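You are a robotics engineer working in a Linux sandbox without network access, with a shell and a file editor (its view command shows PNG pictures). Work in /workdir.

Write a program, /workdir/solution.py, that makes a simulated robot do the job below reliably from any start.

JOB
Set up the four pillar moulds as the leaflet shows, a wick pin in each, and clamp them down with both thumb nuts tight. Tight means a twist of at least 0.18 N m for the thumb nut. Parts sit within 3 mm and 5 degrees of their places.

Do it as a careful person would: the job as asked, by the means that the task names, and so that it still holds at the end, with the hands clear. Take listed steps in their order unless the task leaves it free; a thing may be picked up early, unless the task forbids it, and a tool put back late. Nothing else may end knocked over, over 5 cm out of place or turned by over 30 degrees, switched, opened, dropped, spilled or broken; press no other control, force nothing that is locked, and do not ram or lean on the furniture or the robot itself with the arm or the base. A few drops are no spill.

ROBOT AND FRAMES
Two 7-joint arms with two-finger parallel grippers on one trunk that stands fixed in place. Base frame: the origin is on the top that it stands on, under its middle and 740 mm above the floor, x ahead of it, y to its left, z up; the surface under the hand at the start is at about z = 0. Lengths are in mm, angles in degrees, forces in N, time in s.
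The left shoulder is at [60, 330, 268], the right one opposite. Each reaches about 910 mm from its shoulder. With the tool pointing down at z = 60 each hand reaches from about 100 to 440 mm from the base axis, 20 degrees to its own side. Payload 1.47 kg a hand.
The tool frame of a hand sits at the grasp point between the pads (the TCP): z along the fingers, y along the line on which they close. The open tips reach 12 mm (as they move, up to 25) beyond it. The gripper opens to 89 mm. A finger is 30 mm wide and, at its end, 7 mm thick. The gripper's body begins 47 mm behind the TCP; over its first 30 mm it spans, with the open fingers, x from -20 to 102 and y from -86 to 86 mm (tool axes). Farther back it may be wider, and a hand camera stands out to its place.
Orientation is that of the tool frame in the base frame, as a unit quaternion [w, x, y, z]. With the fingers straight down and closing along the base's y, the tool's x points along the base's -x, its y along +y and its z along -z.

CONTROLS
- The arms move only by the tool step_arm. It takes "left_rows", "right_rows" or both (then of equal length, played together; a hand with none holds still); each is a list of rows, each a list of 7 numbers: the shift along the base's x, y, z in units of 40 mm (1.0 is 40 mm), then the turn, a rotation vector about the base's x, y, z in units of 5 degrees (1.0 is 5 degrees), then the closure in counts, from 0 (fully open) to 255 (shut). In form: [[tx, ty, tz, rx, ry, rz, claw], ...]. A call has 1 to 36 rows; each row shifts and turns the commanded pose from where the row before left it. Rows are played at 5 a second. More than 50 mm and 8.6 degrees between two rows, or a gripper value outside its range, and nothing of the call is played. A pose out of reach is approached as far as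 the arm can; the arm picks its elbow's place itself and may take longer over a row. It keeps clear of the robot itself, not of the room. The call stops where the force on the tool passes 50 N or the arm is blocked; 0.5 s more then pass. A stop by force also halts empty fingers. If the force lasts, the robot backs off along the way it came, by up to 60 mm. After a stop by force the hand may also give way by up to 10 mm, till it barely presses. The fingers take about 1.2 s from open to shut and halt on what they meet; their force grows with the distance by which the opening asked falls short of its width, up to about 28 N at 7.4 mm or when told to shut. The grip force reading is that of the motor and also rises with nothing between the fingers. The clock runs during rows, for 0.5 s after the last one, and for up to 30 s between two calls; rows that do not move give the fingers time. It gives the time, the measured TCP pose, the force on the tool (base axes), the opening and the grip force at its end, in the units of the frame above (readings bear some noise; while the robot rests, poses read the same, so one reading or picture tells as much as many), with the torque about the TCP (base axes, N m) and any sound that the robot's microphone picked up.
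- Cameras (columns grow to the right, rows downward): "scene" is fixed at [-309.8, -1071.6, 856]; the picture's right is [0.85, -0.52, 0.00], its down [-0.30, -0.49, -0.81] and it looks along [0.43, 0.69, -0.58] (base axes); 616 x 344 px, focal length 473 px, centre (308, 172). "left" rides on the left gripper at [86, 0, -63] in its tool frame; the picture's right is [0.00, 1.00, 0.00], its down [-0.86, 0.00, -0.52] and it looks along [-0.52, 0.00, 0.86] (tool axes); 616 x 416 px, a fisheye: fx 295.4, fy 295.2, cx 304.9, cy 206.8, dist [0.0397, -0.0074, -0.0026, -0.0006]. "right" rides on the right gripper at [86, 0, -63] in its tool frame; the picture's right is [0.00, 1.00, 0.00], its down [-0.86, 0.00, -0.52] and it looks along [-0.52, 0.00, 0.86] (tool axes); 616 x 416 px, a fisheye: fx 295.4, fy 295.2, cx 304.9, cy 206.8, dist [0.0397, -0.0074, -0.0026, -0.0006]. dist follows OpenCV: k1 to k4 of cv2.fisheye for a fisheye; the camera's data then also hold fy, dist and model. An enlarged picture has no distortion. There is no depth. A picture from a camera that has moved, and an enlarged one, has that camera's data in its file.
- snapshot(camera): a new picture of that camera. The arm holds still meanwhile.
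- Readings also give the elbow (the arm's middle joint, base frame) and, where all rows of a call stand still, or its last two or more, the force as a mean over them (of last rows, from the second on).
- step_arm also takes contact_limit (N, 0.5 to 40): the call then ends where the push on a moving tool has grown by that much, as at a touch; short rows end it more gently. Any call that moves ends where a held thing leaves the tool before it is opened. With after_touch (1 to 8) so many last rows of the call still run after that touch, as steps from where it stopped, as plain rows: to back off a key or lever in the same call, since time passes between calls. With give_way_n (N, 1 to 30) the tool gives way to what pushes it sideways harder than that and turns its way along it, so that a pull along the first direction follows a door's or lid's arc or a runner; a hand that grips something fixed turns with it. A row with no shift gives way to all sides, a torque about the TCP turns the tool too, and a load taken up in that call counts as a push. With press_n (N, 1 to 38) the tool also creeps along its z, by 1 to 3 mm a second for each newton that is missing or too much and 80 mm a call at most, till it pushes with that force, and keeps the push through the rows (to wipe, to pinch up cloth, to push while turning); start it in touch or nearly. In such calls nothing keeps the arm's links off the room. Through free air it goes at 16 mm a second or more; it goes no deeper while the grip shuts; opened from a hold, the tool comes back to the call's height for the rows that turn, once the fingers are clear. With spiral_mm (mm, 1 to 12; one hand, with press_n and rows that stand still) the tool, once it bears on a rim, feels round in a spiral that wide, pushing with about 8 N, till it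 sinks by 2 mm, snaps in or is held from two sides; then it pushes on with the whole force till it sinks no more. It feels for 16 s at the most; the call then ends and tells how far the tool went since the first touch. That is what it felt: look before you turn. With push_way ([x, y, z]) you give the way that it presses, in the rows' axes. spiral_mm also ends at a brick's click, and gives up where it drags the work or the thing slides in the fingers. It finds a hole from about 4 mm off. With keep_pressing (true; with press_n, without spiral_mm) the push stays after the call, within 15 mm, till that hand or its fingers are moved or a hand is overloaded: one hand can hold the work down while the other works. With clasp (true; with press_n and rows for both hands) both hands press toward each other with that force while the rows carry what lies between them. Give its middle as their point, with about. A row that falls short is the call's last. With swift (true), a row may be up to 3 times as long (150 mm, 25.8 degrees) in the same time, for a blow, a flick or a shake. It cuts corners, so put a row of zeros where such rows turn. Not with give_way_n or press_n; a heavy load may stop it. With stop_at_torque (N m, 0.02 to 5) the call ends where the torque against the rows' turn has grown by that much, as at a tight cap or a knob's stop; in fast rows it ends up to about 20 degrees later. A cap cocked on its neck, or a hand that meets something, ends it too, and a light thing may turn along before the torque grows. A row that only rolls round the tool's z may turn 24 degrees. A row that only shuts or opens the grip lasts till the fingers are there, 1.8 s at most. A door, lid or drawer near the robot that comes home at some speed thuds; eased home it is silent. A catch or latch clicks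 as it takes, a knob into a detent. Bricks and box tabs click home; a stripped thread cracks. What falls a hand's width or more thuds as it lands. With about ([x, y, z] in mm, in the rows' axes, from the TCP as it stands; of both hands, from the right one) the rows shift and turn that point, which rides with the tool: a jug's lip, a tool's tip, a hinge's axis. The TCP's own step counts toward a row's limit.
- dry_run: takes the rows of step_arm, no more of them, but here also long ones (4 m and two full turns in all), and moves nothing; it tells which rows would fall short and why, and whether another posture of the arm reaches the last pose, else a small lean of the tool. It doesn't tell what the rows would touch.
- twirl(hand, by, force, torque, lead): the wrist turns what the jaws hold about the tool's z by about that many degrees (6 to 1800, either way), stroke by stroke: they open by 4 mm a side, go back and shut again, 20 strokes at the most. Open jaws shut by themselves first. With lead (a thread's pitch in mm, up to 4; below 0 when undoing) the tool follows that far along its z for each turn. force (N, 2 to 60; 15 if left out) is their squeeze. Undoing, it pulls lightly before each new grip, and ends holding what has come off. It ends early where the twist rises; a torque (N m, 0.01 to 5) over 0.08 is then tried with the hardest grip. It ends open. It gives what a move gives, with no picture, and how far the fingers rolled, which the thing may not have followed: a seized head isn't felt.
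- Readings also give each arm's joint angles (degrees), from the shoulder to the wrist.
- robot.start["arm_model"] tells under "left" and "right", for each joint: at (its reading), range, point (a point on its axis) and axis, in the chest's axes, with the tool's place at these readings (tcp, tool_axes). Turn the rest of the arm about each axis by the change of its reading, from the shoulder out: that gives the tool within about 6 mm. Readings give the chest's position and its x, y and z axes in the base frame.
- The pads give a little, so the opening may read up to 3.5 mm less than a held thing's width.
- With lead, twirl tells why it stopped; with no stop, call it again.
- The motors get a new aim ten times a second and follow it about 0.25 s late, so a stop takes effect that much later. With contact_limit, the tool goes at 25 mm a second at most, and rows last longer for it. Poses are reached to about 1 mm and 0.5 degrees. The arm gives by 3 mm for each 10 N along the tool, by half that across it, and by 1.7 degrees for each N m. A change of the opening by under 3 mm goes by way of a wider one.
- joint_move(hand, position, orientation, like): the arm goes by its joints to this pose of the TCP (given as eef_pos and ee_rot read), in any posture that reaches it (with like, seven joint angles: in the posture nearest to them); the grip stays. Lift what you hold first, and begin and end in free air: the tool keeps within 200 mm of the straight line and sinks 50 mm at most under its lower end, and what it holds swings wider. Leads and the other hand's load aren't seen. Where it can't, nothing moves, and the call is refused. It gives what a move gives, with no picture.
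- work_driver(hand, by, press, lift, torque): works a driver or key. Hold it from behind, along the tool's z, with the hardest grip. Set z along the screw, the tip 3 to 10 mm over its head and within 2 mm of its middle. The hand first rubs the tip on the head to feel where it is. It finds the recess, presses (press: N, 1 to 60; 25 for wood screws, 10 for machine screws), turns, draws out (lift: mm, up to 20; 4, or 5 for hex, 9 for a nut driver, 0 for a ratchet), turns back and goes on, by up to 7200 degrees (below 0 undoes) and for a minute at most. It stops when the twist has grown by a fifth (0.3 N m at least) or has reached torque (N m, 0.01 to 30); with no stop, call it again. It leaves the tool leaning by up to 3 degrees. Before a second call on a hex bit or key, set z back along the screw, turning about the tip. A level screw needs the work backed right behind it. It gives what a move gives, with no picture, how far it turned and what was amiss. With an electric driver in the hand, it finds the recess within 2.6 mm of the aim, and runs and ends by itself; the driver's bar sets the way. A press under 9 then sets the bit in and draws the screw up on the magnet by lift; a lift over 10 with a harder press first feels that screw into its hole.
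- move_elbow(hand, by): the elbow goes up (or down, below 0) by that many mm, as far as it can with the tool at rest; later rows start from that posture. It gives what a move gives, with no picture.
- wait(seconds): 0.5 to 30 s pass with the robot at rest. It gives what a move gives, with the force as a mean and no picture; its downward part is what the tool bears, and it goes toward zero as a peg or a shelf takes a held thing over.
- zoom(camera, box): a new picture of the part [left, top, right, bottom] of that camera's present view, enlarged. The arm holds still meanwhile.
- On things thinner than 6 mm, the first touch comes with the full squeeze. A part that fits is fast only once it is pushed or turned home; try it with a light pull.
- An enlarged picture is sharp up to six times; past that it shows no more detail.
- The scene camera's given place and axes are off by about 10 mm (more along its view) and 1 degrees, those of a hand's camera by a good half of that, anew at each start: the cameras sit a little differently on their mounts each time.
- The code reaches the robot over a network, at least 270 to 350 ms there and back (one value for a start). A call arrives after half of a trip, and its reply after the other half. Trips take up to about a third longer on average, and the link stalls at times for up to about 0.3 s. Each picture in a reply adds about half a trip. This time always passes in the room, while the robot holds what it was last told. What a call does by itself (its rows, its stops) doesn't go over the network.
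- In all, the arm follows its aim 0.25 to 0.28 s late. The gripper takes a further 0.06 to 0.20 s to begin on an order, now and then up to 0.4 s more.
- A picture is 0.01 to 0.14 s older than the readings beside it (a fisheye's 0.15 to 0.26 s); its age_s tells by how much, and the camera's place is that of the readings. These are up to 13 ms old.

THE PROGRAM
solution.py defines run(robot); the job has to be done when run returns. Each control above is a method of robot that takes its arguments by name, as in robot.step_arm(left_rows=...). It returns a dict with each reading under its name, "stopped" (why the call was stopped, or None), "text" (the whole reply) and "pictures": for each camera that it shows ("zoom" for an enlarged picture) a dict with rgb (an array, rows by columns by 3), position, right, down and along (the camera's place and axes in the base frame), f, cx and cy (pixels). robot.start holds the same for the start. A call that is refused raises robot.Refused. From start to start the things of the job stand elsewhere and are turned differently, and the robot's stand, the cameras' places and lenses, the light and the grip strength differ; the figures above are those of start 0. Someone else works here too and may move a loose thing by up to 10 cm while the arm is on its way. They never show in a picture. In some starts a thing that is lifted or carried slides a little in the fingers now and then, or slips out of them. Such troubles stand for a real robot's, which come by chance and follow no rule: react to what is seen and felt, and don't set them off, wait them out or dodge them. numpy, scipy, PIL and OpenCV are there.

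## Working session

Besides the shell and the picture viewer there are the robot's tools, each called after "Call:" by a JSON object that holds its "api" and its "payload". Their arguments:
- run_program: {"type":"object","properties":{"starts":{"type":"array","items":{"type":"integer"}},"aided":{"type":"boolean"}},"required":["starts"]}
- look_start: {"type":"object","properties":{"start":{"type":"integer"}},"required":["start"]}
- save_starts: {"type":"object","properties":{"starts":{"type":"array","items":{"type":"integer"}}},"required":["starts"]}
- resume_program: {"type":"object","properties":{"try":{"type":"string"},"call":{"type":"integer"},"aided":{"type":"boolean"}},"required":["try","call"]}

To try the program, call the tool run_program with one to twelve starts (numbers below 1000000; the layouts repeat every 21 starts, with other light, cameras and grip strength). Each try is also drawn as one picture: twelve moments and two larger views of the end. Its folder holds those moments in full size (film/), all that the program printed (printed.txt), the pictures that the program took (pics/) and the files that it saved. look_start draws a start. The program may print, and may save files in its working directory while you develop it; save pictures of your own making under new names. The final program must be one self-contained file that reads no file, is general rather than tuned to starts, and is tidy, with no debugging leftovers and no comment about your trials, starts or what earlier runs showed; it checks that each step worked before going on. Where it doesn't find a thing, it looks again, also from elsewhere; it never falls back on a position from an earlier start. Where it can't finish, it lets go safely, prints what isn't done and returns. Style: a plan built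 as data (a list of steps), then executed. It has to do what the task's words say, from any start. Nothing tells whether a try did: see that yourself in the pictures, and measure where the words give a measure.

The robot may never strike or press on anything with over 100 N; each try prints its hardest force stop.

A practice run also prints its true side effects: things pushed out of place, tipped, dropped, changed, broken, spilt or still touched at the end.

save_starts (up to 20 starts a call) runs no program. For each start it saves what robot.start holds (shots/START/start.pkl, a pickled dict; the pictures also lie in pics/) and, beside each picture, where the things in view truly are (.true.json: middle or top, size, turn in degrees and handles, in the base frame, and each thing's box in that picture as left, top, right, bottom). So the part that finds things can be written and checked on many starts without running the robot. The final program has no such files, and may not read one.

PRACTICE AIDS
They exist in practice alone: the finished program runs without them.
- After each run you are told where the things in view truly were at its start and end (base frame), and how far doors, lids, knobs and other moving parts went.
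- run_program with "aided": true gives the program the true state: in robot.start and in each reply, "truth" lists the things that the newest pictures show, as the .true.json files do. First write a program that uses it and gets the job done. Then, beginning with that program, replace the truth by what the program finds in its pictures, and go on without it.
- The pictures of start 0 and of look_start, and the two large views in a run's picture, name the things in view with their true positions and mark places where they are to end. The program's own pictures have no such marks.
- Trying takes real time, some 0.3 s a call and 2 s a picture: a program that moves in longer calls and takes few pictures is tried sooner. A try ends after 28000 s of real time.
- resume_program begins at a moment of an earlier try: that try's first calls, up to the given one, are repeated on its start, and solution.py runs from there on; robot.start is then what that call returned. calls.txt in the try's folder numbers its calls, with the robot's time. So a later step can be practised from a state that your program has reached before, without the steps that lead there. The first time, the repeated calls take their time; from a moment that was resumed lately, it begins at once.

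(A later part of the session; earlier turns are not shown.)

```bash
cd /workdir; wc -l src/*.py; cat dev/build.sh
```

```text
   136 src/a_geometry.py
   246 src/b_kit.py
    42 src/c_hand.py
   247 src/d_vision.py
   214 src/e_arm.py
   319 src/f_survey.py
   241 src/g_scene.py
   274 src/h_hands.py
    77 src/i_survey.py
   363 src/j_job.py
    85 src/k_plan.py
  2244 total
#!/bin/bash
# usage: build.sh [extra.py]  -> solution.py = src/*.py (+ extra)
cd /workdir; cat src/*.py $@ > solution.py; python3 -m py_compile solution.py && wc -l solution.py
```

```bash
cd /workdir; cat src/a_geometry.py src/b_kit.py src/c_hand.py
```

```text
"""Set up the pillar mould kit: feet, wick pins, tubes, caps, clamp bar and thumb nuts.

The hand cameras survey the table and calibrate themselves on the coloured parts.
The leaflet's steps are then laid out as a plan and carried out one by one; each
part is found again just before it is gripped, measured in the hand, set in by
touch and checked in a picture.  Lengths are in mm and angles in degrees.
"""
from copy import copy
from dataclasses import dataclass, field
from functools import lru_cache
from itertools import chain, islice, product

import cv2
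import numpy as np
from scipy import ndimage
from scipy.optimize import least_squares
from scipy.spatial import ConvexHull
from scipy.spatial.transform import Rotation

# ------------------------------------------------------------------ geometry

UP = np.array([0.0, 0.0, 1.0])
POINTING_DOWN = np.diag([-1.0, 1.0, -1.0])


def turn(vector):
    """Rotation matrix of a rotation vector in degrees."""
    return cv2.Rodrigues(np.radians(np.asarray(vector, float)))[0]


def turn_y(angle):
    c, s = np.cos(np.radians(angle)), np.sin(np.radians(angle))
    return np.array([[c, 0, s], [0, 1, 0], [-s, 0, c]])


def turn_z(angle):
    c, s = np.cos(np.radians(angle)), np.sin(np.radians(angle))
    return np.array([[c, -s, 0], [s, c, 0], [0, 0, 1]])


def turn_between(start, end):
    """Rotation vector (degrees, base axes) that takes one orientation to another."""
    return Rotation.from_matrix(end @ start.T).as_rotvec(degrees=True)


def heading(vector):
    return float(np.degrees(np.arctan2(vector[1], vector[0])))


def wrap(angle):
    return (angle + 180) % 360 - 180


def unit(vector):
    return vector / np.maximum(np.linalg.norm(vector, axis=-1, keepdims=True), 1e-9)


def apart(a, b):
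    """Distance between two points as seen from above."""
    return float(np.hypot(a[0] - b[0], a[1] - b[1]))


@dataclass
class Pose:
    """A frame: its origin and its axes (as columns)."""
    at: np.ndarray
    axes: np.ndarray = field(default_factory=lambda: np.eye(3))

    def __post_init__(self):
        self.at = np.array(self.at, float)

    def __matmul__(self, other):
        return Pose(self.apply(other.at), self.axes @ other.axes)

    def apply(self, points):
        return np.asarray(points, float) @ self.axes.T + self.at

    def inverse(self):
        return Pose(-self.at @ self.axes, self.axes.T)

    def shifted(self, by):
        return Pose(self.at + by, self.axes)

    def nudged(self, change):
        """Shifted by change[:3] and turned about its origin by change[3:]."""
        return Pose(self.at + change[:3], turn(change[3:]) @ self.axes)

    @property
    def yaw(self):
        return heading(self.axes[:, 0])

    @property
    def lean(self):
        """Angle of its z from the vertical."""
        return float(np.degrees(np.arccos(np.clip(self.axes[2, 2], -1, 1))))


def outside(*gaps):
    """Distance from a box, given the signed distances from its faces; below zero inside."""
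    gaps = np.stack(np.broadcast_arrays(*gaps))
    return np.linalg.norm(np.maximum(gaps, 0), axis=0) + np.minimum(gaps.max(axis=0), 0)


@dataclass
class Block:
    """A solid from the table up to `top`, on a rectangle that is rounded out by `radius`."""
    at: np.ndarray
    radius: float
    top: float
    half: tuple = (0, 0)
    yaw: float = 0.0

    def beside(self, points):
        local = np.abs((points[..., :2] - self.at[:2]) @ turn_z(self.yaw)[:2, :2]) - self.half
        return outside(local[..., 0], local[..., 1]) - self.radius

    def distance(self, points):
        return outside(self.beside(points), points[..., 2] - self.top)

    def is_under(self, point):
        """Whether it is a round thing in the same stack as a point."""
        return apart(self.at, point) < 5 and max(self.half) < 10


def surface(hulls, spacing):
    """Points all over the convex hulls of these sets of corners."""
    points = []
    for corners in hulls:
        for a, b, c in corners[ConvexHull(corners).simplices]:
            count = int(np.linalg.norm([a - b, b - c, c - a], axis=1).max() / spacing * 1.5) + 1
            u, v = np.triu_indices(count + 1)
            points.append(a + np.outer(u / count, b - a) + np.outer(1 - v / count, c - a))
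    points = np.concatenate(points)
    return points[np.unique(np.rint(points / spacing), axis=0, return_index=True)[1]]


# ------------------------------------------------------------------- the kit

COLOURS = ("red", "yellow", "green", "blue")
RINGS = ("foot", "cap")
RING_RADIUS = dict(zip(COLOURS, (29.0, 26.0, 23.0, 20.0)))
TUBE_RADIUS = dict(zip(COLOURS, (24.0, 21.0, 18.0, 15.0)))
RECESS_AT = dict(zip(COLOURS, (-100.0, -26.0, 42.0, 104.0)))   # along the plate
HEIGHT = {"foot": 20.0, "pin": 100.0, "tube": 90.0, "cap": 14.0, "bar": 14.0, "nut": 16.8, "plate": 16.0}
PLATE_HALF = (165.0, 45.0)
BAR_HALF = (162.0, 8.0)
STUD_AT, STUD_RADIUS, STUD_TOP = 150.0, 3.0, 140.0
RECESS_PLAY = 0.9
PIN_RADIUS, DISC_RADIUS, DISC_HEIGHT = 2.45, 11.0, 4.0
TUBE_WALL = 2.7
HOLE_RADIUS, CHAMFER = 4.3, 0.25
NUT_RADIUS, BOSS_RADIUS, BOSS_HEIGHT, PITCH = 14.6, 7.8, 7.3, 1.0
LEAFLET_HALF, LEAFLET_LENGTH, LEAFLET_LEAN = 210.0, 297.0, 28.3
LEAFLET_DEPTH = 195.0    # its stand reaches back to the wall
SEAT_Z = {"foot": 10.0, "pin": 15.0, "tube": 20.0, "cap": 102.0, "bar": 116.0, "nut": 136.2}     # underside, in place
ENTRY_Z = {"foot": 16.0, "pin": 20.0, "tube": 30.0, "cap": 111.0, "bar": 140.0, "nut": 140.0}   # where it begins to fit
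CLAMPED_Z = 130.0        # the underside of a nut that is screwed down
GRIP_Z = {"foot": 8.0, "pin": 55.0, "tube": 62.0, "cap": 2.5, "bar": 2.5, "nut": 5.0}            # finger tips, on the part


OUTLINE, CREASE, DETAIL = range(3)     # an edge counts in the outline only, wherever it shows, or only from close by


class Shape:
    """The edges of a part in its own frame, whose origin is the middle of its underside.

    An edge is a row of points, each with its tangent and the normals of the two
    faces that meet there.  `channel` and `sign` tell how the outline stands out.
    """

    def __init__(self, channel="grey", sign=0):
        self.channel, self.sign = channel, sign
        self.samples = np.zeros((0, 4, 3))
        self.roles = np.zeros(0, int)
        self.walls = []

    def add(self, points, tangents, face_a, face_b, role):
        rows = np.stack(np.broadcast_arrays(points, tangents, face_a, face_b), axis=1)
        self.samples = np.concatenate([self.samples, rows])
        self.roles = np.concatenate([self.roles, np.full(len(rows), role)])
        return self

    def circle(self, radius, z, role=OUTLINE, face=1, x=0.0, count=64):
        angle = (np.arange(count) + 0.5) * 2 * np.pi / count
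        out = np.column_stack([np.cos(angle), np.sin(angle), np.zeros(count)])
        return self.add(out * radius + [x, 0, z], np.cross(UP, out), face * UP, out, role)

    def hole(self, radius, z, role=CREASE, face=1, x=0.0, count=48):
        self.circle(radius, z, role, face, x, count).samples[-count:, 3] = face * UP
        return self

    def wall(self, radius, low, high, count=10, taper=0.0):
        heights = np.linspace(low, high, count + 2)[1:-1]
        self.walls.append((radius - taper * (heights - low), heights, taper))
        return self

    def cylinder(self, radius, low, high):
        return self.circle(radius, high, DETAIL).circle(radius, low, face=-1).wall(radius, low, high, 3)

    def box(self, half_x, half_y, height, spacing, role):
        half, eye = np.array([half_x, half_y, height / 2]), np.eye(3)
        for along in range(3):
            a, b = (along + 1) % 3, (along + 2) % 3
            count = max(4, int(2 * half[along] / spacing))
            row = np.outer(np.linspace(-1, 1, count + 2)[1:-1] * half[along], eye[along]) + UP * height / 2
            for face_a in (eye[a], -eye[a]):
                for face_b in (eye[b], -eye[b]):
                    self.add(row + (face_a + face_b) * half, eye[along], face_a, face_b, role)
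        return self

    def seen_from(self, eye, close):
        """Points, tangents, outward directions and contrast signs of the edges that show."""
        points, tangents, face_a, face_b = self.samples.transpose(1, 0, 2)
        front_a, front_b = (np.sum((eye - points) * face, axis=1) > 0 for face in (face_a, face_b))
        outline = front_a != front_b
        shown = outline | front_a & ((self.roles == CREASE) | (self.roles == DETAIL) & close)
        rows = [(points[shown], tangents[shown], (face_a + face_b)[shown], self.sign * outline[shown])]
        distance = np.hypot(*eye[:2])
        for radii, heights, taper in self.walls:
            cosine = (radii[0] - taper * (eye[2] - heights[0])) / max(distance, 1e-6)
            for side in (-1, 1) if abs(cosine) < 0.77 else ():
                angle = np.arctan2(eye[1], eye[0]) + side * np.arccos(cosine)
                out = np.tile([np.cos(angle), np.sin(angle), 0], (len(heights), 1))
                rows.append((out * radii[:, None] + np.outer(heights, UP), UP - taper * out,
                             out, np.full(len(heights), self.sign)))
        return [np.concatenate(column) for column in zip(*rows)]


def disc_shape():
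    return (Shape().circle(DISC_RADIUS - 0.3, DISC_HEIGHT - 0.2, DETAIL, count=40)
            .circle(DISC_RADIUS - 0.1, 0.5, face=-1, count=40))


@lru_cache
def shape_of(kind, colour=None, sunk=False):
    height = HEIGHT[kind]
    if kind in RINGS:
        radius = RING_RADIUS[colour]
        shape = Shape(colour, 1).cylinder(radius - 0.15, 5.0 if sunk else 1.3 if kind == "foot" else 0.3, height - 0.3)
        if kind == "foot":
            return shape.hole(radius - 3.15, height, DETAIL)
        return (shape.hole(radius - 7.05, height, DETAIL).hole(radius - 3.2, 0, DETAIL, face=-1)
                .hole(7.5, height, DETAIL, count=20).hole(3.15, height, DETAIL, count=20))
    if kind == "tube":
        radius = TUBE_RADIUS[colour]
        return (Shape().circle(radius - 0.3, height, CREASE, count=48).hole(radius - TUBE_WALL, height, count=64)
                .circle(radius, 0, face=-1, count=48).hole(radius - TUBE_WALL, 0, face=-1).wall(radius, 0, height, count=14))
    if kind == "pin":
        return (disc_shape().wall(PIN_RADIUS, DISC_HEIGHT, height - 6, count=18)
                .wall(PIN_RADIUS, height - 5, height, count=10, taper=0.36).circle(0.7, height, count=24))
    if kind == "nut":
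        return (Shape("light", -1).circle(NUT_RADIUS - 1, height).circle(NUT_RADIUS, BOSS_HEIGHT, face=-1)
                .wall(NUT_RADIUS, BOSS_HEIGHT, height - 1, 3).hole(3.3, height, DETAIL, count=40)
                .hole(BOSS_RADIUS, 0, DETAIL, face=-1, count=24).hole(3.3, 0, DETAIL, face=-1, count=24))
    if kind == "bar":
        shape = Shape().box(BAR_HALF[0] - CHAMFER, BAR_HALF[1] - CHAMFER, height, 6, DETAIL)
        for x in (-STUD_AT, STUD_AT):
            shape.hole(HOLE_RADIUS, height, x=x, count=16).hole(HOLE_RADIUS, 0, x=x, count=16, face=-1)
        return shape
    shape = Shape("light", -1).box(*PLATE_HALF, height, 6, OUTLINE)
    for colour in COLOURS:
        shape.hole(RING_RADIUS[colour] + RECESS_PLAY, height, x=RECESS_AT[colour])
    return shape


def leaflet_shape():
    up, front, side = turn_y(LEAFLET_LEAN) @ UP, turn_y(LEAFLET_LEAN) @ [-1, 0, 0], np.array([0.0, 1, 0])
    shape, share = Shape(), np.linspace(0, 1, 30)[:, None]
    for end in (-1, 1):
        shape.add(end * LEAFLET_HALF * side + share * LEAFLET_LENGTH * up, up, front, end * side, CREASE)
        shape.add((2 * share - 1) * LEAFLET_HALF * side + (end > 0) * LEAFLET_LENGTH * up, side, front, end * up, CREASE)
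    return shape


LEAFLET_SHAPE = leaflet_shape()
HELD_PIN_SHAPE = disc_shape().wall(PIN_RADIUS, 12, 45, count=5)
STUD_SHAPE = Shape().hole(2.0, 0, count=24).circle(STUD_RADIUS, -1.5, count=24).wall(STUD_RADIUS, -24, -2)


@dataclass(eq=False)
class Part:
    kind: str
    colour: str = None       # for a tube: the colour of the foot that it fits
    pose: Pose = None

    def __str__(self):
        return f"{self.colour} {self.kind}" if self.colour else self.kind

    @property
    def shape(self):
        in_recess = self.kind == "foot" and self.pose is not None and abs(self.pose.at[2] - SEAT_Z["foot"]) < 3
        return shape_of(self.kind, self.colour, in_recess)

    @property
    def height(self):
        return HEIGHT[self.kind]

    @property
    def radius(self):
        if self.kind in RINGS:
            return RING_RADIUS[self.colour]
        if self.kind == "tube":
            return TUBE_RADIUS[self.colour]
        return {"pin": PIN_RADIUS, "nut": NUT_RADIUS, "bar": BAR_HALF[1], "plate": PLATE_HALF[1]}[self.kind]

    @property
    def width(self):
        """The width at which the fingers hold it."""
        return self.height if self.kind == "bar" and not self.upright else 2 * self.radius

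    @property
    def upright(self):
        return self.pose.lean < 20

    @property
    def middle(self):
        return self.middle_at(self.pose)

    @property
    def top(self):
        return self.outline(self.pose)[:, 2].max()

    def middle_at(self, pose):
        return pose.apply(UP * self.height / 2)

    def centred(self, frame, axes):
        """Its pose when its middle is at a frame's origin and it has these axes in that frame."""
        return frame @ Pose(0 * UP, axes) @ Pose(-UP * self.height / 2)

    def outline(self, pose):
        """Its corner points, were it at this pose."""
        return pose.apply(np.concatenate(self.hulls()))

    def flipped(self, pose):
        """The pose in which it takes up the same room, end for end."""
        return pose @ Pose(UP * self.height, turn_y(180))

    def blocks(self):
        """The room that it takes up."""
        at, yaw = self.pose.at, self.pose.yaw
        if self.kind == "plate":
            return [Block(at, 0, self.height, PLATE_HALF, yaw)] \
                + [Block(self.pose.apply([x, 0, 0]), STUD_RADIUS, STUD_TOP) for x in (-STUD_AT, STUD_AT)]
        top = self.top
        if self.kind == "bar":
            return [Block(self.middle, 0, top, BAR_HALF, yaw)]
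        axis = self.pose.axes[:, 2]
        rounding = self.radius * abs(axis[2])
        body = Block(self.middle, rounding, top, (np.hypot(*axis[:2]) * self.height / 2, self.radius - rounding), heading(axis))
        return [body, Block(at, DISC_RADIUS, at[2] + (DISC_HEIGHT if self.upright else DISC_RADIUS))] if self.kind == "pin" else [body]

    def distance(self, pose, points):
        """How far these points are from the round part, were it at this pose."""
        x, y, z = pose.inverse().apply(points).T
        return outside(np.hypot(x, y) - self.radius, np.abs(z - self.height / 2) - self.height / 2).min()

    def hold_in(self, tool):
        """Its pose in a tool that grips it; a tube's top is the end nearer to the hand."""
        hold = tool.inverse() @ self.pose
        hold = self.flipped(hold) if self.kind == "tube" and hold.lean < 90 else hold
        return hold.shifted(-self.middle_at(hold) * [0, 1, 0])

    def overlaps(self, pose):
        """Whether something else at this pose would stand where this part does."""
        return min(block.beside(pose.at) for block in self.blocks()) < 6

    def coincides(self, other):
        """Whether a like part is in the same place."""
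        return self.kind == other.kind and np.linalg.norm(self.middle - other.middle) < 8

    def hulls(self):
        """Corner points of its convex pieces, in its own frame."""
        rim = self.shape.samples[:, 0]
        if self.kind == "plate":
            stud = STUD_SHAPE.samples[:, 0] * [1, 1, 0]
            return [rim] + [np.concatenate([stud + [x, 0, z] for z in (0, STUD_TOP)]) for x in (-STUD_AT, STUD_AT)]
        if self.kind == "pin":
            disc = rim[rim[:, 2] < 10]
            return [disc, np.concatenate([disc * [0.25, 0.25, 0] + UP * z for z in (0, self.height)])]
        return [rim]


# ---------------------------------------------------------- the hand's shape

CAMERA_ON_TOOL = Pose([86, 0, -63], np.array([[0, -0.8561, -0.5168], [1, 0, 0], [0, -0.5168, 0.8561]]))
FULL_OPENING = 89.0


def tip_reach(opening):
    """How far the finger tips stand beyond the TCP."""
    return float(np.sqrt(55.0 ** 2 - (opening / 2 - 9.7) ** 2) - 29.9)


def finger_hulls(opening):
    """Corner points of the convex pieces of both fingers, in the tool frame."""
    gap, tip = opening / 2, tip_reach(opening)
    knuckle = (np.interp(opening, [0, 47, 89], [52, 72, 86]), np.interp(opening, [0, 47, 89], [-36, -46, -63]))
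    pad = [(15, gap, tip), (15, gap + 7.5, tip), (15, gap, tip - 33), (15, gap + 13, tip - 33)]
    links = [(15, gap + 1, tip - 33), (15, gap + 15, tip - 33), (15, min(gap + 2, 30), -46), (9, *knuckle),
             (9, knuckle[0] - 4, knuckle[1] + 8), (9, 50, knuckle[1] - 22)]
    return [np.array([(sx * x, sy * y, z) for x, y, z in piece for sx in (-1, 1)])
            for piece in (pad, links) for sy in (-1, 1)]


def slab(*levels):
    """Corner points of a convex piece, given as (z, x from, x to, half width in y) at some levels."""
    return np.array([(x, sy * y, z) for z, x0, x1, y in levels for x in (x0, x1) for sy in (-1, 1)], float)


PALM_HULL = slab((-45, -21, 21, 51), (-100, -24, 24, 51), (-145, -24, 24, 43))
BODY_HULLS = [PALM_HULL,
              slab((-45, -22, 22, 25), (-100, -32, 32, 20), (-145, -37, 37, 18)),
              slab((-76, -57, -30, 15), (-113, -57, -30, 15)),                      # connector box
              slab((-59, 88, 94, 15), (-72, 70, 103, 15), (-93, 80, 100, 15)),      # camera
              slab((-80, 74, 80, 6), (-108, 30, 50, 6), (-120, 30, 34, 6)),         # its stalk
              slab((-145, -38, 38, 50), (-270, -45, 45, 50))]                       # wrist
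BODY_POINTS = surface(BODY_HULLS[:-1], 5)


@lru_cache
def hand_points(opening, spacing):
    return surface(finger_hulls(opening) + BODY_HULLS, spacing)
```

```bash
cd /workdir; cat src/d_vision.py src/e_arm.py
```

```text
# ------------------------------------------------- pictures and edge fitting

CHANNELS = {"red": (0.45, -0.55, -0.55), "yellow": (0.15, 0.15, -1.0), "green": (-0.9, 0.5, -0.25),
            "blue": (-0.75, -0.35, 0.45), "light": (0.33, 0.34, 0.33)}
SHIFT_X, SHIFT_Y, SHIFT_Z, TURN_X, TURN_Y, TURN_Z = np.eye(6)
FLAT = [SHIFT_X, SHIFT_Y]


class Mount:
    """What is learnt about a hand's camera: how it sits (shift and turn), and its arm's offset."""

    def __init__(self):
        self.error = np.zeros(9)


class View:
    """A picture of a hand camera, with its place and the pixels that the fingers hide."""

    def __init__(self, picture, mount, opening=FULL_OPENING):
        self.mount = mount
        self.rgb = picture["rgb"]
        axes = np.column_stack([picture[name] for name in ("right", "down", "along")])
        self.given = Pose(picture["position"], Rotation.from_matrix(axes).as_matrix())
        self.focal = np.array([picture["f"], picture.get("fy", picture["f"])])
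        self.centre = np.array([picture["cx"], picture["cy"]])
        self.distortion = picture.get("dist") if picture.get("model") == "fisheye" else None
        self.opening = opening
        self.open_pixels = self.mask_hand()

    @property
    def eye(self):
        error = self.mount.error
        return (self.given @ Pose(error[:3], turn(error[3:6]))).shifted(error[6:])

    @property
    def tool(self):
        return (self.given @ CAMERA_ON_TOOL.inverse()).shifted(self.mount.error[6:])

    def project(self, points):
        eye = self.eye
        local = (points - eye.at) @ eye.axes
        if self.distortion is None:
            return self.centre + self.focal * local[..., :2] / np.maximum(local[..., 2:], 1e-3)
        radius = np.hypot(local[..., :1], local[..., 1:2]) + 1e-9
        angle = np.arctan2(radius, local[..., 2:])
        bent = angle * np.polyval([*self.distortion[::-1], 1], np.minimum(angle, 1.3) ** 2)
        return self.centre + self.focal * local[..., :2] * bent / radius

    def frame_mask(self):
        rows, columns = self.rgb.shape[:2]
        mask = np.zeros((rows, columns), np.uint8)
        mask[3:-3, 3:-3] = 1
        if self.distortion is not None:
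            v, u = np.mgrid[:rows, :columns]
            mask[np.hypot(u - self.centre[0], v - self.centre[1]) > 1.07 * self.focal[0]] = 0
        return mask

    def mask_hand(self):
        return self.blank(self.frame_mask(), finger_hulls(self.opening) + [PALM_HULL], self.tool)

    def blank(self, mask, hulls, pose, margin=1.2):
        for hull in hulls:
            grown = hull + margin * np.sign(hull - hull.mean(axis=0))
            pixels = np.clip(self.project(pose.apply(grown)), -5000, 5000).astype(np.int32)
            cv2.fillConvexPoly(mask, cv2.convexHull(pixels), 0)
        return mask

    def without(self, parts):
        """The same view with these parts blanked from it."""
        view = copy(self)
        view.open_pixels = self.open_pixels.copy()
        for part in parts:
            view.blank(view.open_pixels, part.hulls(), part.pose, 3)
        return view

    def sample(self, image, pixels, smooth=True):
        flat = np.clip(pixels, -9, 2000).astype(np.float32).reshape(len(pixels), -1, 2)
        values = cv2.remap(image, flat, None, cv2.INTER_LINEAR if smooth else cv2.INTER_NEAREST)
        return values.reshape(pixels.shape[:-1] + image.shape[2:])

    def shows(self, pixels):
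        return self.sample(self.open_pixels, pixels, smooth=False) > 0


def hidden_by(blocks, eye, points):
    """Which points lie behind one of the blocks."""
    hidden = np.zeros(len(points), bool)
    ray = eye - points
    for block in blocks:
        below_top = (block.top - points[:, 2]) / np.maximum(ray[:, 2], 1e-3)
        nearest = np.sum((block.at - points)[:, :2] * ray[:, :2], axis=1) / (np.sum(ray[:, :2] ** 2, axis=1) + 1e-9)
        for share in (np.minimum(nearest, below_top), below_top):
            hidden |= (below_top > 0.005) & (block.beside(points + np.clip(share, 0.005, 1)[:, None] * ray) < 0)
    return hidden


class Scan:
    """The edge strength along short lines across a shape's edges, as one view shows them."""

    def __init__(self, view, shape, pose, reach, blocks=()):
        self.view, eye = view, view.eye
        points, tangents, outward, signs = shape.seen_from(
            pose.inverse().apply(eye.at), np.linalg.norm(eye.at - pose.at) < 0.45 * view.focal[0])
        world = pose.apply(points)
        pixels = view.project(world)
        keep = view.shows(pixels) & ~hidden_by(blocks, eye.at, world) if len(points) else np.zeros(0, bool)
        self.count = int(keep.sum())
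        self.share = self.count / max(len(points), 1)
        if self.count < 8:
            self.count = 0
            return
        self.points, world, self.pixels, signs = points[keep], world[keep], pixels[keep], signs[keep]
        along = unit(view.project(world + 0.1 * tangents[keep] @ pose.axes.T) - self.pixels)
        across = along[:, ::-1] * [1, -1]
        out = view.project(world + 0.1 * outward[keep] @ pose.axes.T) - self.pixels
        self.across = across * np.where(np.sum(across * out, axis=1) < 0, -1, 1)[:, None]
        self.scale = float(np.median(np.linalg.norm(world - eye.at, axis=1)) / view.focal[0])    # mm a pixel
        steps = int(2 * reach / self.scale) + 8
        self.offsets = np.arange(-steps, steps + 1) * 0.5
        lines = self.pixels[:, None] + self.offsets[:, None] * self.across[:, None]
        width = np.clip(0.5 / self.scale, 0.7, 2.5)
        rgb = np.mean([view.sample(view.rgb, lines + side * width * along[:, None]) for side in (-1, 0, 1)], axis=0)
        blur = np.clip(0.35 / self.scale, 1.3, 3.0)
        slope = ndimage.gaussian_filter1d(rgb, blur, axis=1, order=1, mode="nearest") * blur
        if shape.channel == "grey":
            strength = np.sqrt(np.mean(slope ** 2, axis=2))
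        else:
            slope = slope @ CHANNELS[shape.channel]
            strength = np.where(signs[:, None] == 0, np.abs(slope), np.maximum(-signs[:, None] * slope, 0))
        self.strength = strength / (0.012 * (rgb.mean(axis=(1, 2))[:, None] + 40)) * view.shows(lines)

    def misfit(self, pose, found):
        """Distances (mm) from the shape's edges at this pose to the found ones."""
        moved = self.view.project(pose.apply(self.points)) - self.pixels
        return (np.sum(moved * self.across, axis=1) - found) * self.scale

    def gradient(self, pose, freedoms):
        return np.column_stack([self.misfit(pose.nudged(0.1 * freedom), 0) / 0.1 for freedom in freedoms])

    def votes(self, shifts, coarseness):
        """Summed support for each row of edge shifts (mm)."""
        support = self.strength / (self.strength + 2.5)
        support = ndimage.maximum_filter1d(support, 1 + 2 * int(coarseness / self.scale), axis=1)
        column = np.rint(2 * shifts / self.scale).astype(int) + len(self.offsets) // 2
        return support[np.arange(self.count), np.clip(column, 0, len(self.offsets) - 1)].sum(axis=1)

    def peaks(self, spread):
        """Offset (pixels) and weight of the clearest edge near each point."""
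        middle = self.strength[:, 1:-1]
        is_peak = (middle >= self.strength[:, :-2]) & (middle > self.strength[:, 2:])
        nearness = np.exp(-0.5 * (self.offsets[1:-1] / max(spread / self.scale, 1.2)) ** 2)
        best = np.argmax(is_peak * np.sqrt(middle) * nearness, axis=1) + 1
        left, top, right = (self.strength[np.arange(self.count), best + k] for k in (-1, 0, 1))
        found = self.offsets[best] + 0.25 * np.clip((right - left) / np.maximum(2 * top - left - right, 1e-6), -1, 1)
        return found, np.clip(top - 0.7, 0, 1) * is_peak[np.arange(self.count), best - 1]


@dataclass
class Fit:
    pose: Pose
    quality: float = 0.0     # share of the edges in view that were found where they belong
    points: int = 0
    scans: tuple = ()

    @property
    def share(self):
        """How much of the shape was in sight in the best of the views."""
        return max((scan.share for scan in self.scans), default=0.0)


def fit(shape, pose, views, freedoms, spans, blocks=(), guesses=1):
    """Move a shape till its edges lie on those in the views.

    `freedoms` are the ways in which it may move (rows for Pose.nudged) and `spans` how far it
    is searched along each; a span of 0 leaves that freedom to the final, local adjustment.
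    With several `guesses`, that many rough matches and the given pose are followed up.
    """
    freedoms, spans = np.array(freedoms, float), np.array(spans, float)
    size = np.abs(shape.samples[:, 0]).max()
    lever = np.linalg.norm(freedoms[:, :3], axis=1) + np.radians(np.linalg.norm(freedoms[:, 3:], axis=1)) * size

    def scans_at(reach):
        return [scan for scan in (Scan(view, shape, pose, reach, blocks) for view in views) if scan.count]

    if (spans * lever).max() > 0.6:
        scans = scans_at(np.linalg.norm(spans * lever))
        if not scans:
            return Fit(pose)
        cells = 8 if np.count_nonzero(spans) < 4 else 4
        grid = np.stack(np.meshgrid(*[np.linspace(-span, span, 2 * cells + 1 if span else 1) for span in spans]), -1)
        grid = grid.reshape(-1, len(spans))
        coarseness = (spans * lever).max() / cells
        votes = sum(scan.votes(grid @ scan.gradient(pose, freedoms).T, coarseness) for scan in scans)
        votes = votes - 1e-3 * np.abs(grid).sum(axis=1)
        fits = [fit(shape, pose, views, freedoms, spans * 0, blocks)] if guesses > 1 else []
        for _ in range(guesses):
            best = grid[np.argmax(votes)]
            votes[np.all(np.abs(grid - best) <= 0.3 * spans, axis=1)] = 0
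            fits.append(fit(shape, pose.nudged(best @ freedoms), views, freedoms, spans * 0.25, blocks))
        return max(fits, key=lambda found: found.quality - 0.01 * np.linalg.norm(found.pose.at - pose.at))
    for spread in (0.7, 0.5, 0.35, 0.25):
        scans = scans_at(1.5)
        if not scans:
            return Fit(pose)
        found = [scan.peaks(spread) for scan in scans]
        gradient = np.vstack([scan.gradient(pose, freedoms) for scan in scans])
        gap = np.concatenate([offset * scan.scale for scan, (offset, _) in zip(scans, found)])
        blur = np.concatenate([np.full(scan.count, max(spread, 0.6 * scan.scale)) for scan in scans])
        clarity = np.concatenate([weight for _, weight in found])
        change = np.zeros(len(freedoms))
        for _ in range(4):
            weight = clarity / (blur ** 2 + (gap - gradient @ change) ** 2) ** 2 * blur ** 2
            change = np.linalg.solve(gradient.T * weight @ gradient + 0.3 * np.diag(lever ** 2), gradient.T * weight @ gap)
        pose = pose.nudged(change @ freedoms)
    close = np.abs(gap - gradient @ change) < np.maximum(0.5, 1.7 * blur)
    return Fit(pose, float(np.mean(clarity * close)), len(gap), scans)


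def calibrate(mounts, sightings):
    """Adjust the camera mounts and the places of upright parts together.

    `sightings` pairs each part with the scans in which it was found.
    """
    rows = [(index, scan, *scan.peaks(max(0.5, 1.2 * scan.scale)))
            for index, (_, scans) in enumerate(sightings) for scan in scans]
    prior = np.tile([4, 4, 8, 0.6, 0.6, 0.6, 0.5, 0.5, 0.5], len(mounts))
    starts = [part.pose for part, _ in sightings]

    def unpack(values):
        for mount, error in zip(mounts, values[:len(prior)].reshape(-1, 9)):
            mount.error = error.copy()
        return [start.shifted([*shift, 0]) for start, shift in zip(starts, values[len(prior):].reshape(-1, 2))]

    def misfit(values):
        poses = unpack(values)
        gaps = [scan.misfit(poses[index], found) * clarity / (0.25 + 0.4 * scan.scale)
                for index, scan, found, clarity in rows]
        gaps = np.concatenate(gaps)
        return np.concatenate([0.3 * np.sign(gaps) * np.sqrt(np.log1p(gaps ** 2)), values[:len(prior)] / prior,
                               values[len(prior):] / 20])

    first = np.concatenate([mount.error for mount in mounts] + [np.zeros(2 * len(sightings))])
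    solution = least_squares(lambda step: misfit(first + step - 1), np.ones(len(first)), diff_step=1e-3, max_nfev=8)
    for (part, _), pose in zip(sightings, unpack(first + solution.x - 1)):
        part.pose = pose


# ------------------------------------------------------------------ the arms

SIDES = ("left", "right")
OTHER = {"left": "right", "right": "left"}
SHOULDER = {"left": np.array([60.0, 330, 268]), "right": np.array([60.0, -330, 268])}
JOINT_SIGNS = {"left": np.array([-1, 1, -1, 1, -1, 1, -1]), "right": np.ones(7)}
JOINT_RANGES = np.array([[-175, 175], [-116, 118], [-175, 175], [-3, 181], [-175, 175], [-95, 178], [-175, 175]])
ROBOT_BLOCKS = [Block(np.zeros(3), 52, 48), Block(np.array([5.0, 0, 0]), 12, 125, (38, 18)),     # mast and columns
                *(Block(at, radius, top) for at in SHOULDER.values() for radius, top in ((64, 16), (48, 330)))]
UPPER_ARM, FOREARM, WRIST = np.array([52.5, 0, 293]), np.array([-77.5, 0, 342.5]), np.array([-76, 0, 246.8])
CLAW_STEP = 0.349        # mm of opening for each count of closure


class Trouble(Exception):
    """A step did not go as it should have."""


class Stuck(Exception):
    """The job cannot go on."""


def tool_pose(at, yaw, tilt=0.0):
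    """The tool pointing down; at yaw 0 its camera is on the robot's side, and a tilt lifts the camera."""
    return Pose(at, turn_z(yaw) @ turn_y(tilt) @ POINTING_DOWN)


def posture(side, pose):
    """The easiest elbow-up joint angles for a tool pose and their strain, or None."""
    def about(axis, angles):
        return Rotation.from_rotvec(np.outer(angles, np.eye(3)[axis])).as_matrix()

    def dot(a, b):
        return np.sum(a * b, axis=1, keepdims=True)

    def frame(first, second):
        return np.stack([first, second, np.cross(first, second)], axis=2)

    roll = np.radians(np.tile(np.arange(-168, 169, 3.0), 2))
    branch = np.repeat([1, -1], len(roll) // 2)[:, None]
    hand = pose.axes @ np.diag([-1, -1, 1]) @ about(2, -roll)
    wrist = pose.at - hand @ WRIST - SHOULDER[side]
    bend = (dot(wrist, wrist)[:, 0] - UPPER_ARM @ UPPER_ARM - FOREARM @ FOREARM) \
        / (2 * np.linalg.norm(UPPER_ARM) * np.linalg.norm(FOREARM))
    elbow = np.arccos(np.clip(bend, -1, 1)) + np.arctan2(*UPPER_ARM[::2]) - np.arctan2(*FOREARM[::2])
    forearm = about(1, elbow)
    line, own_line = unit(wrist), unit(UPPER_ARM + forearm @ FOREARM)
    own_side = forearm[:, :, 2] - dot(forearm[:, :, 2], own_line) * own_line
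    pitch_axis = hand[:, :, 1] - dot(hand[:, :, 1], line) * line
    swing = -dot(forearm[:, :, 2], own_line) * dot(hand[:, :, 1], line) \
        / np.sqrt(dot(own_side, own_side) * dot(pitch_axis, pitch_axis) + 1e-12)
    sideways = np.clip(swing, -1, 1) * unit(pitch_axis) \
        + branch * np.sqrt(np.clip(1 - swing ** 2, 0, 1)) * np.cross(line, unit(pitch_axis))
    upper = frame(line, sideways) @ frame(own_line, unit(own_side)).transpose(0, 2, 1)
    rest = (upper @ forearm).transpose(0, 2, 1) @ hand
    way = np.where(upper[:, 2, 0] > 0, -1, 1)
    joints = np.degrees(np.column_stack([
        np.arctan2(way * upper[:, 1, 2], way * upper[:, 0, 2]), way * np.arccos(np.clip(upper[:, 2, 2], -1, 1)),
        np.arctan2(way * upper[:, 2, 1], -way * upper[:, 2, 0]), elbow,
        np.arctan2(-rest[:, 0, 1], rest[:, 1, 1]), np.arctan2(-rest[:, 2, 0], rest[:, 2, 2]), roll]))
    usable = (np.abs(bend) < 0.995) & (np.abs(swing[:, 0]) <= 1) & ((upper @ UPPER_ARM)[:, 2] > 60) \
        & np.all((joints > JOINT_RANGES[:, 0] + 2) & (joints < JOINT_RANGES[:, 1] - 2), axis=1)
    if not usable.any():
        return None
    size = np.abs(joints[usable])
    strain = size[:, 2] + size[:, 4] + 3 * np.maximum(size[:, 3] - 170, 0) + 2 * np.maximum(45 - size[:, 3], 0) \
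        + np.maximum(size[:, 6] - 150, 0)
    return joints[usable][np.argmin(strain)] * JOINT_SIGNS[side], float(strain.min())


class Link:
    """The way to the robot; it keeps the newest readings."""

    def __init__(self, robot):
        self.robot, self.readings = robot, robot.start

    def call(self, control, **arguments):
        reply = getattr(self.robot, control)(**arguments)
        if "left_eef_pos" in reply:
            self.readings = reply
        return reply


class Arm:
    """One arm with its gripper and camera.  Poses are in the frame that the cameras agree on."""

    def __init__(self, link, side):
        self.link, self.side = link, side
        self.mount = Mount()
        self.claw = 0.0
        self.biases = []
        self.lens = link.readings["pictures"][side]
        self.view_of(self.lens)

    def reading(self, name):
        return np.array(self.link.readings[f"{self.side}_{name}"], float)

    @property
    def bias(self):
        return np.mean(self.biases, axis=0) + self.mount.error[6:]

    @property
    def pose(self):
        axes = Rotation.from_quat(np.roll(self.reading("ee_rot"), -1)).as_matrix()
        return Pose(self.reading("eef_pos") + self.bias, axes)

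    @property
    def opening(self):
        return float(self.reading("grip_width"))

    def is_wound_up(self, by):
        """Whether the elbow has drifted so many degrees farther round than it need be."""
        joints, best = np.abs(self.reading("joint angles")), posture(self.side, self.pose)
        return best is None or joints[0] > 160 or joints[2] > abs(best[0][2]) + by

    def view_of(self, picture):
        view = View(picture, self.mount, self.opening)
        self.biases.append(view.tool.at - self.mount.error[6:] - self.reading("eef_pos"))
        return view

    def snapshot(self):
        return self.view_of(self.link.call("snapshot", camera=self.side)["pictures"][self.side])

    def zoom(self, points):
        """An enlarged picture that takes in these points."""
        camera = (self.pose @ CAMERA_ON_TOOL).shifted(-self.mount.error[6:])
        whole = View({**self.lens, "position": camera.at, **dict(zip(("right", "down", "along"), camera.axes.T))},
                     self.mount)
        limit = np.array(whole.rgb.shape[1::-1])
        pixels = np.clip(whole.project(points), 0, limit)
        half = np.clip(np.ptp(pixels, axis=0).max() / 2 + 6, 50, limit[1] / 2)
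        middle = np.clip((pixels.min(axis=0) + pixels.max(axis=0)) / 2, half, limit - half)
        box = [int(value) for value in (*(middle - half), *(middle + half))]
        return self.view_of(self.link.call("zoom", camera=self.side, box=box)["pictures"]["zoom"])

    def rows_along(self, poses, stride=42.0, swing=8.0):
        """Rows for step_arm that lead from the present pose through these poses."""
        poses = [self.pose, *poses]
        moves = np.array([[*(b.at - a.at), *turn_between(a.axes, b.axes)] for a, b in zip(poses, poses[1:])])
        lengths = np.maximum(np.linalg.norm(moves[:, :3], axis=1) / stride, np.linalg.norm(moves[:, 3:], axis=1) / swing)
        rows = []
        for move, count in zip(moves, np.maximum(np.ceil(lengths), 1).astype(int)):
            rows += [[*(move[:3] / count / 40), *(move[3:] / count / 5), self.claw]] * count
        return [[float(value) for value in row] for row in rows]

    def play(self, rows, **options):
        """Play rows; tells why they were stopped, if they were."""
        for first in range(0, len(rows), 36):
            reply = self.link.call("step_arm", **{f"{self.side}_rows": rows[first:first + 36]}, **options)
            if reply["stopped"]:
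                log("stopped", reply["stopped"], reply.get("sound"), quiet="contact_limit" in options)
                return reply["stopped"]
        return None

    def still(self, count=1, **options):
        return self.play([[0, 0, 0, 0, 0, 0, self.claw]] * count, **options)

    def move(self, *poses, stride=42.0, swing=8.0):
        """Go through free air."""
        stopped = self.play(self.rows_along(poses, stride, swing))
        if stopped or np.linalg.norm(self.pose.at - poses[-1].at) > 8:
            log("short", self.pose.at, poses[-1].at, self.reading("joint angles"), self.link.readings["text"][-200:].replace("\n", " "))
            raise Trouble(f"the {self.side} arm did not get through ({stopped})")

    def feel(self, pose, limit, stride=4.0):
        """Go toward a pose till the tool meets something; tells whether it did."""
        return self.play(self.rows_along([pose], stride, 2.0), contact_limit=limit) is not None

    def settle(self, pose, within=0.35):
        """Take out what the last move fell short by."""
        for gain in (1.0, 0.7, 0.7):
            now = self.pose
            change = np.concatenate([pose.at - now.at, turn_between(now.axes, pose.axes)])
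            if np.linalg.norm(change * [1, 1, 0.4, 1.2, 1.2, 1.2]) < within:
                return
            self.move(now.nudged(gain * change))

    def reaches(self, poses):
        """Whether the arm could go through these poses."""
        rows = self.rows_along(poses, 1000.0, 90.0)
        reply = self.link.call("dry_run", **{f"{self.side}_rows": rows})
        log("dry", len(rows), reply["text"][:300], quiet="fall short" not in reply["text"])
        return "fall short" not in reply["text"]

    def jump(self, pose):
        """Go by the joints into the easiest posture for a pose in free air; tells whether it could."""
        best = posture(self.side, pose)
        if best is None:
            return False
        try:
            reply = self.link.call("joint_move", hand=self.side, position=(pose.at - self.bias).tolist(),
                                   orientation=np.roll(Rotation.from_matrix(pose.axes).as_quat(), 1).tolist(),
                                   like=best[0].tolist())
        except self.link.robot.Refused:
            return False
        if reply["stopped"]:
            raise Trouble(f"the {self.side} arm did not get through ({reply['stopped']})")
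        return True

    def twirl(self, degrees, **options):
        """Screw what lies between the fingers in or out; tells why that stopped early, if it did."""
        reply = self.link.call("twirl", hand=self.side, by=float(degrees), lead=float(np.sign(degrees) * PITCH), **options)
        log("twirl", degrees, reply.get("fingers rolled"), reply["stopped"], reply.get("heard"), self.pose.at, self.opening, reply["time"])
        self.aim_fingers(max(self.opening, 42))
        return reply["stopped"]

    def aim_fingers(self, opening):
        """The opening that the next rows ask for."""
        self.claw = float(np.clip((FULL_OPENING - opening) / CLAW_STEP, 0, 255))

    def set_fingers(self, opening):
        self.aim_fingers(opening)
        self.still()
```

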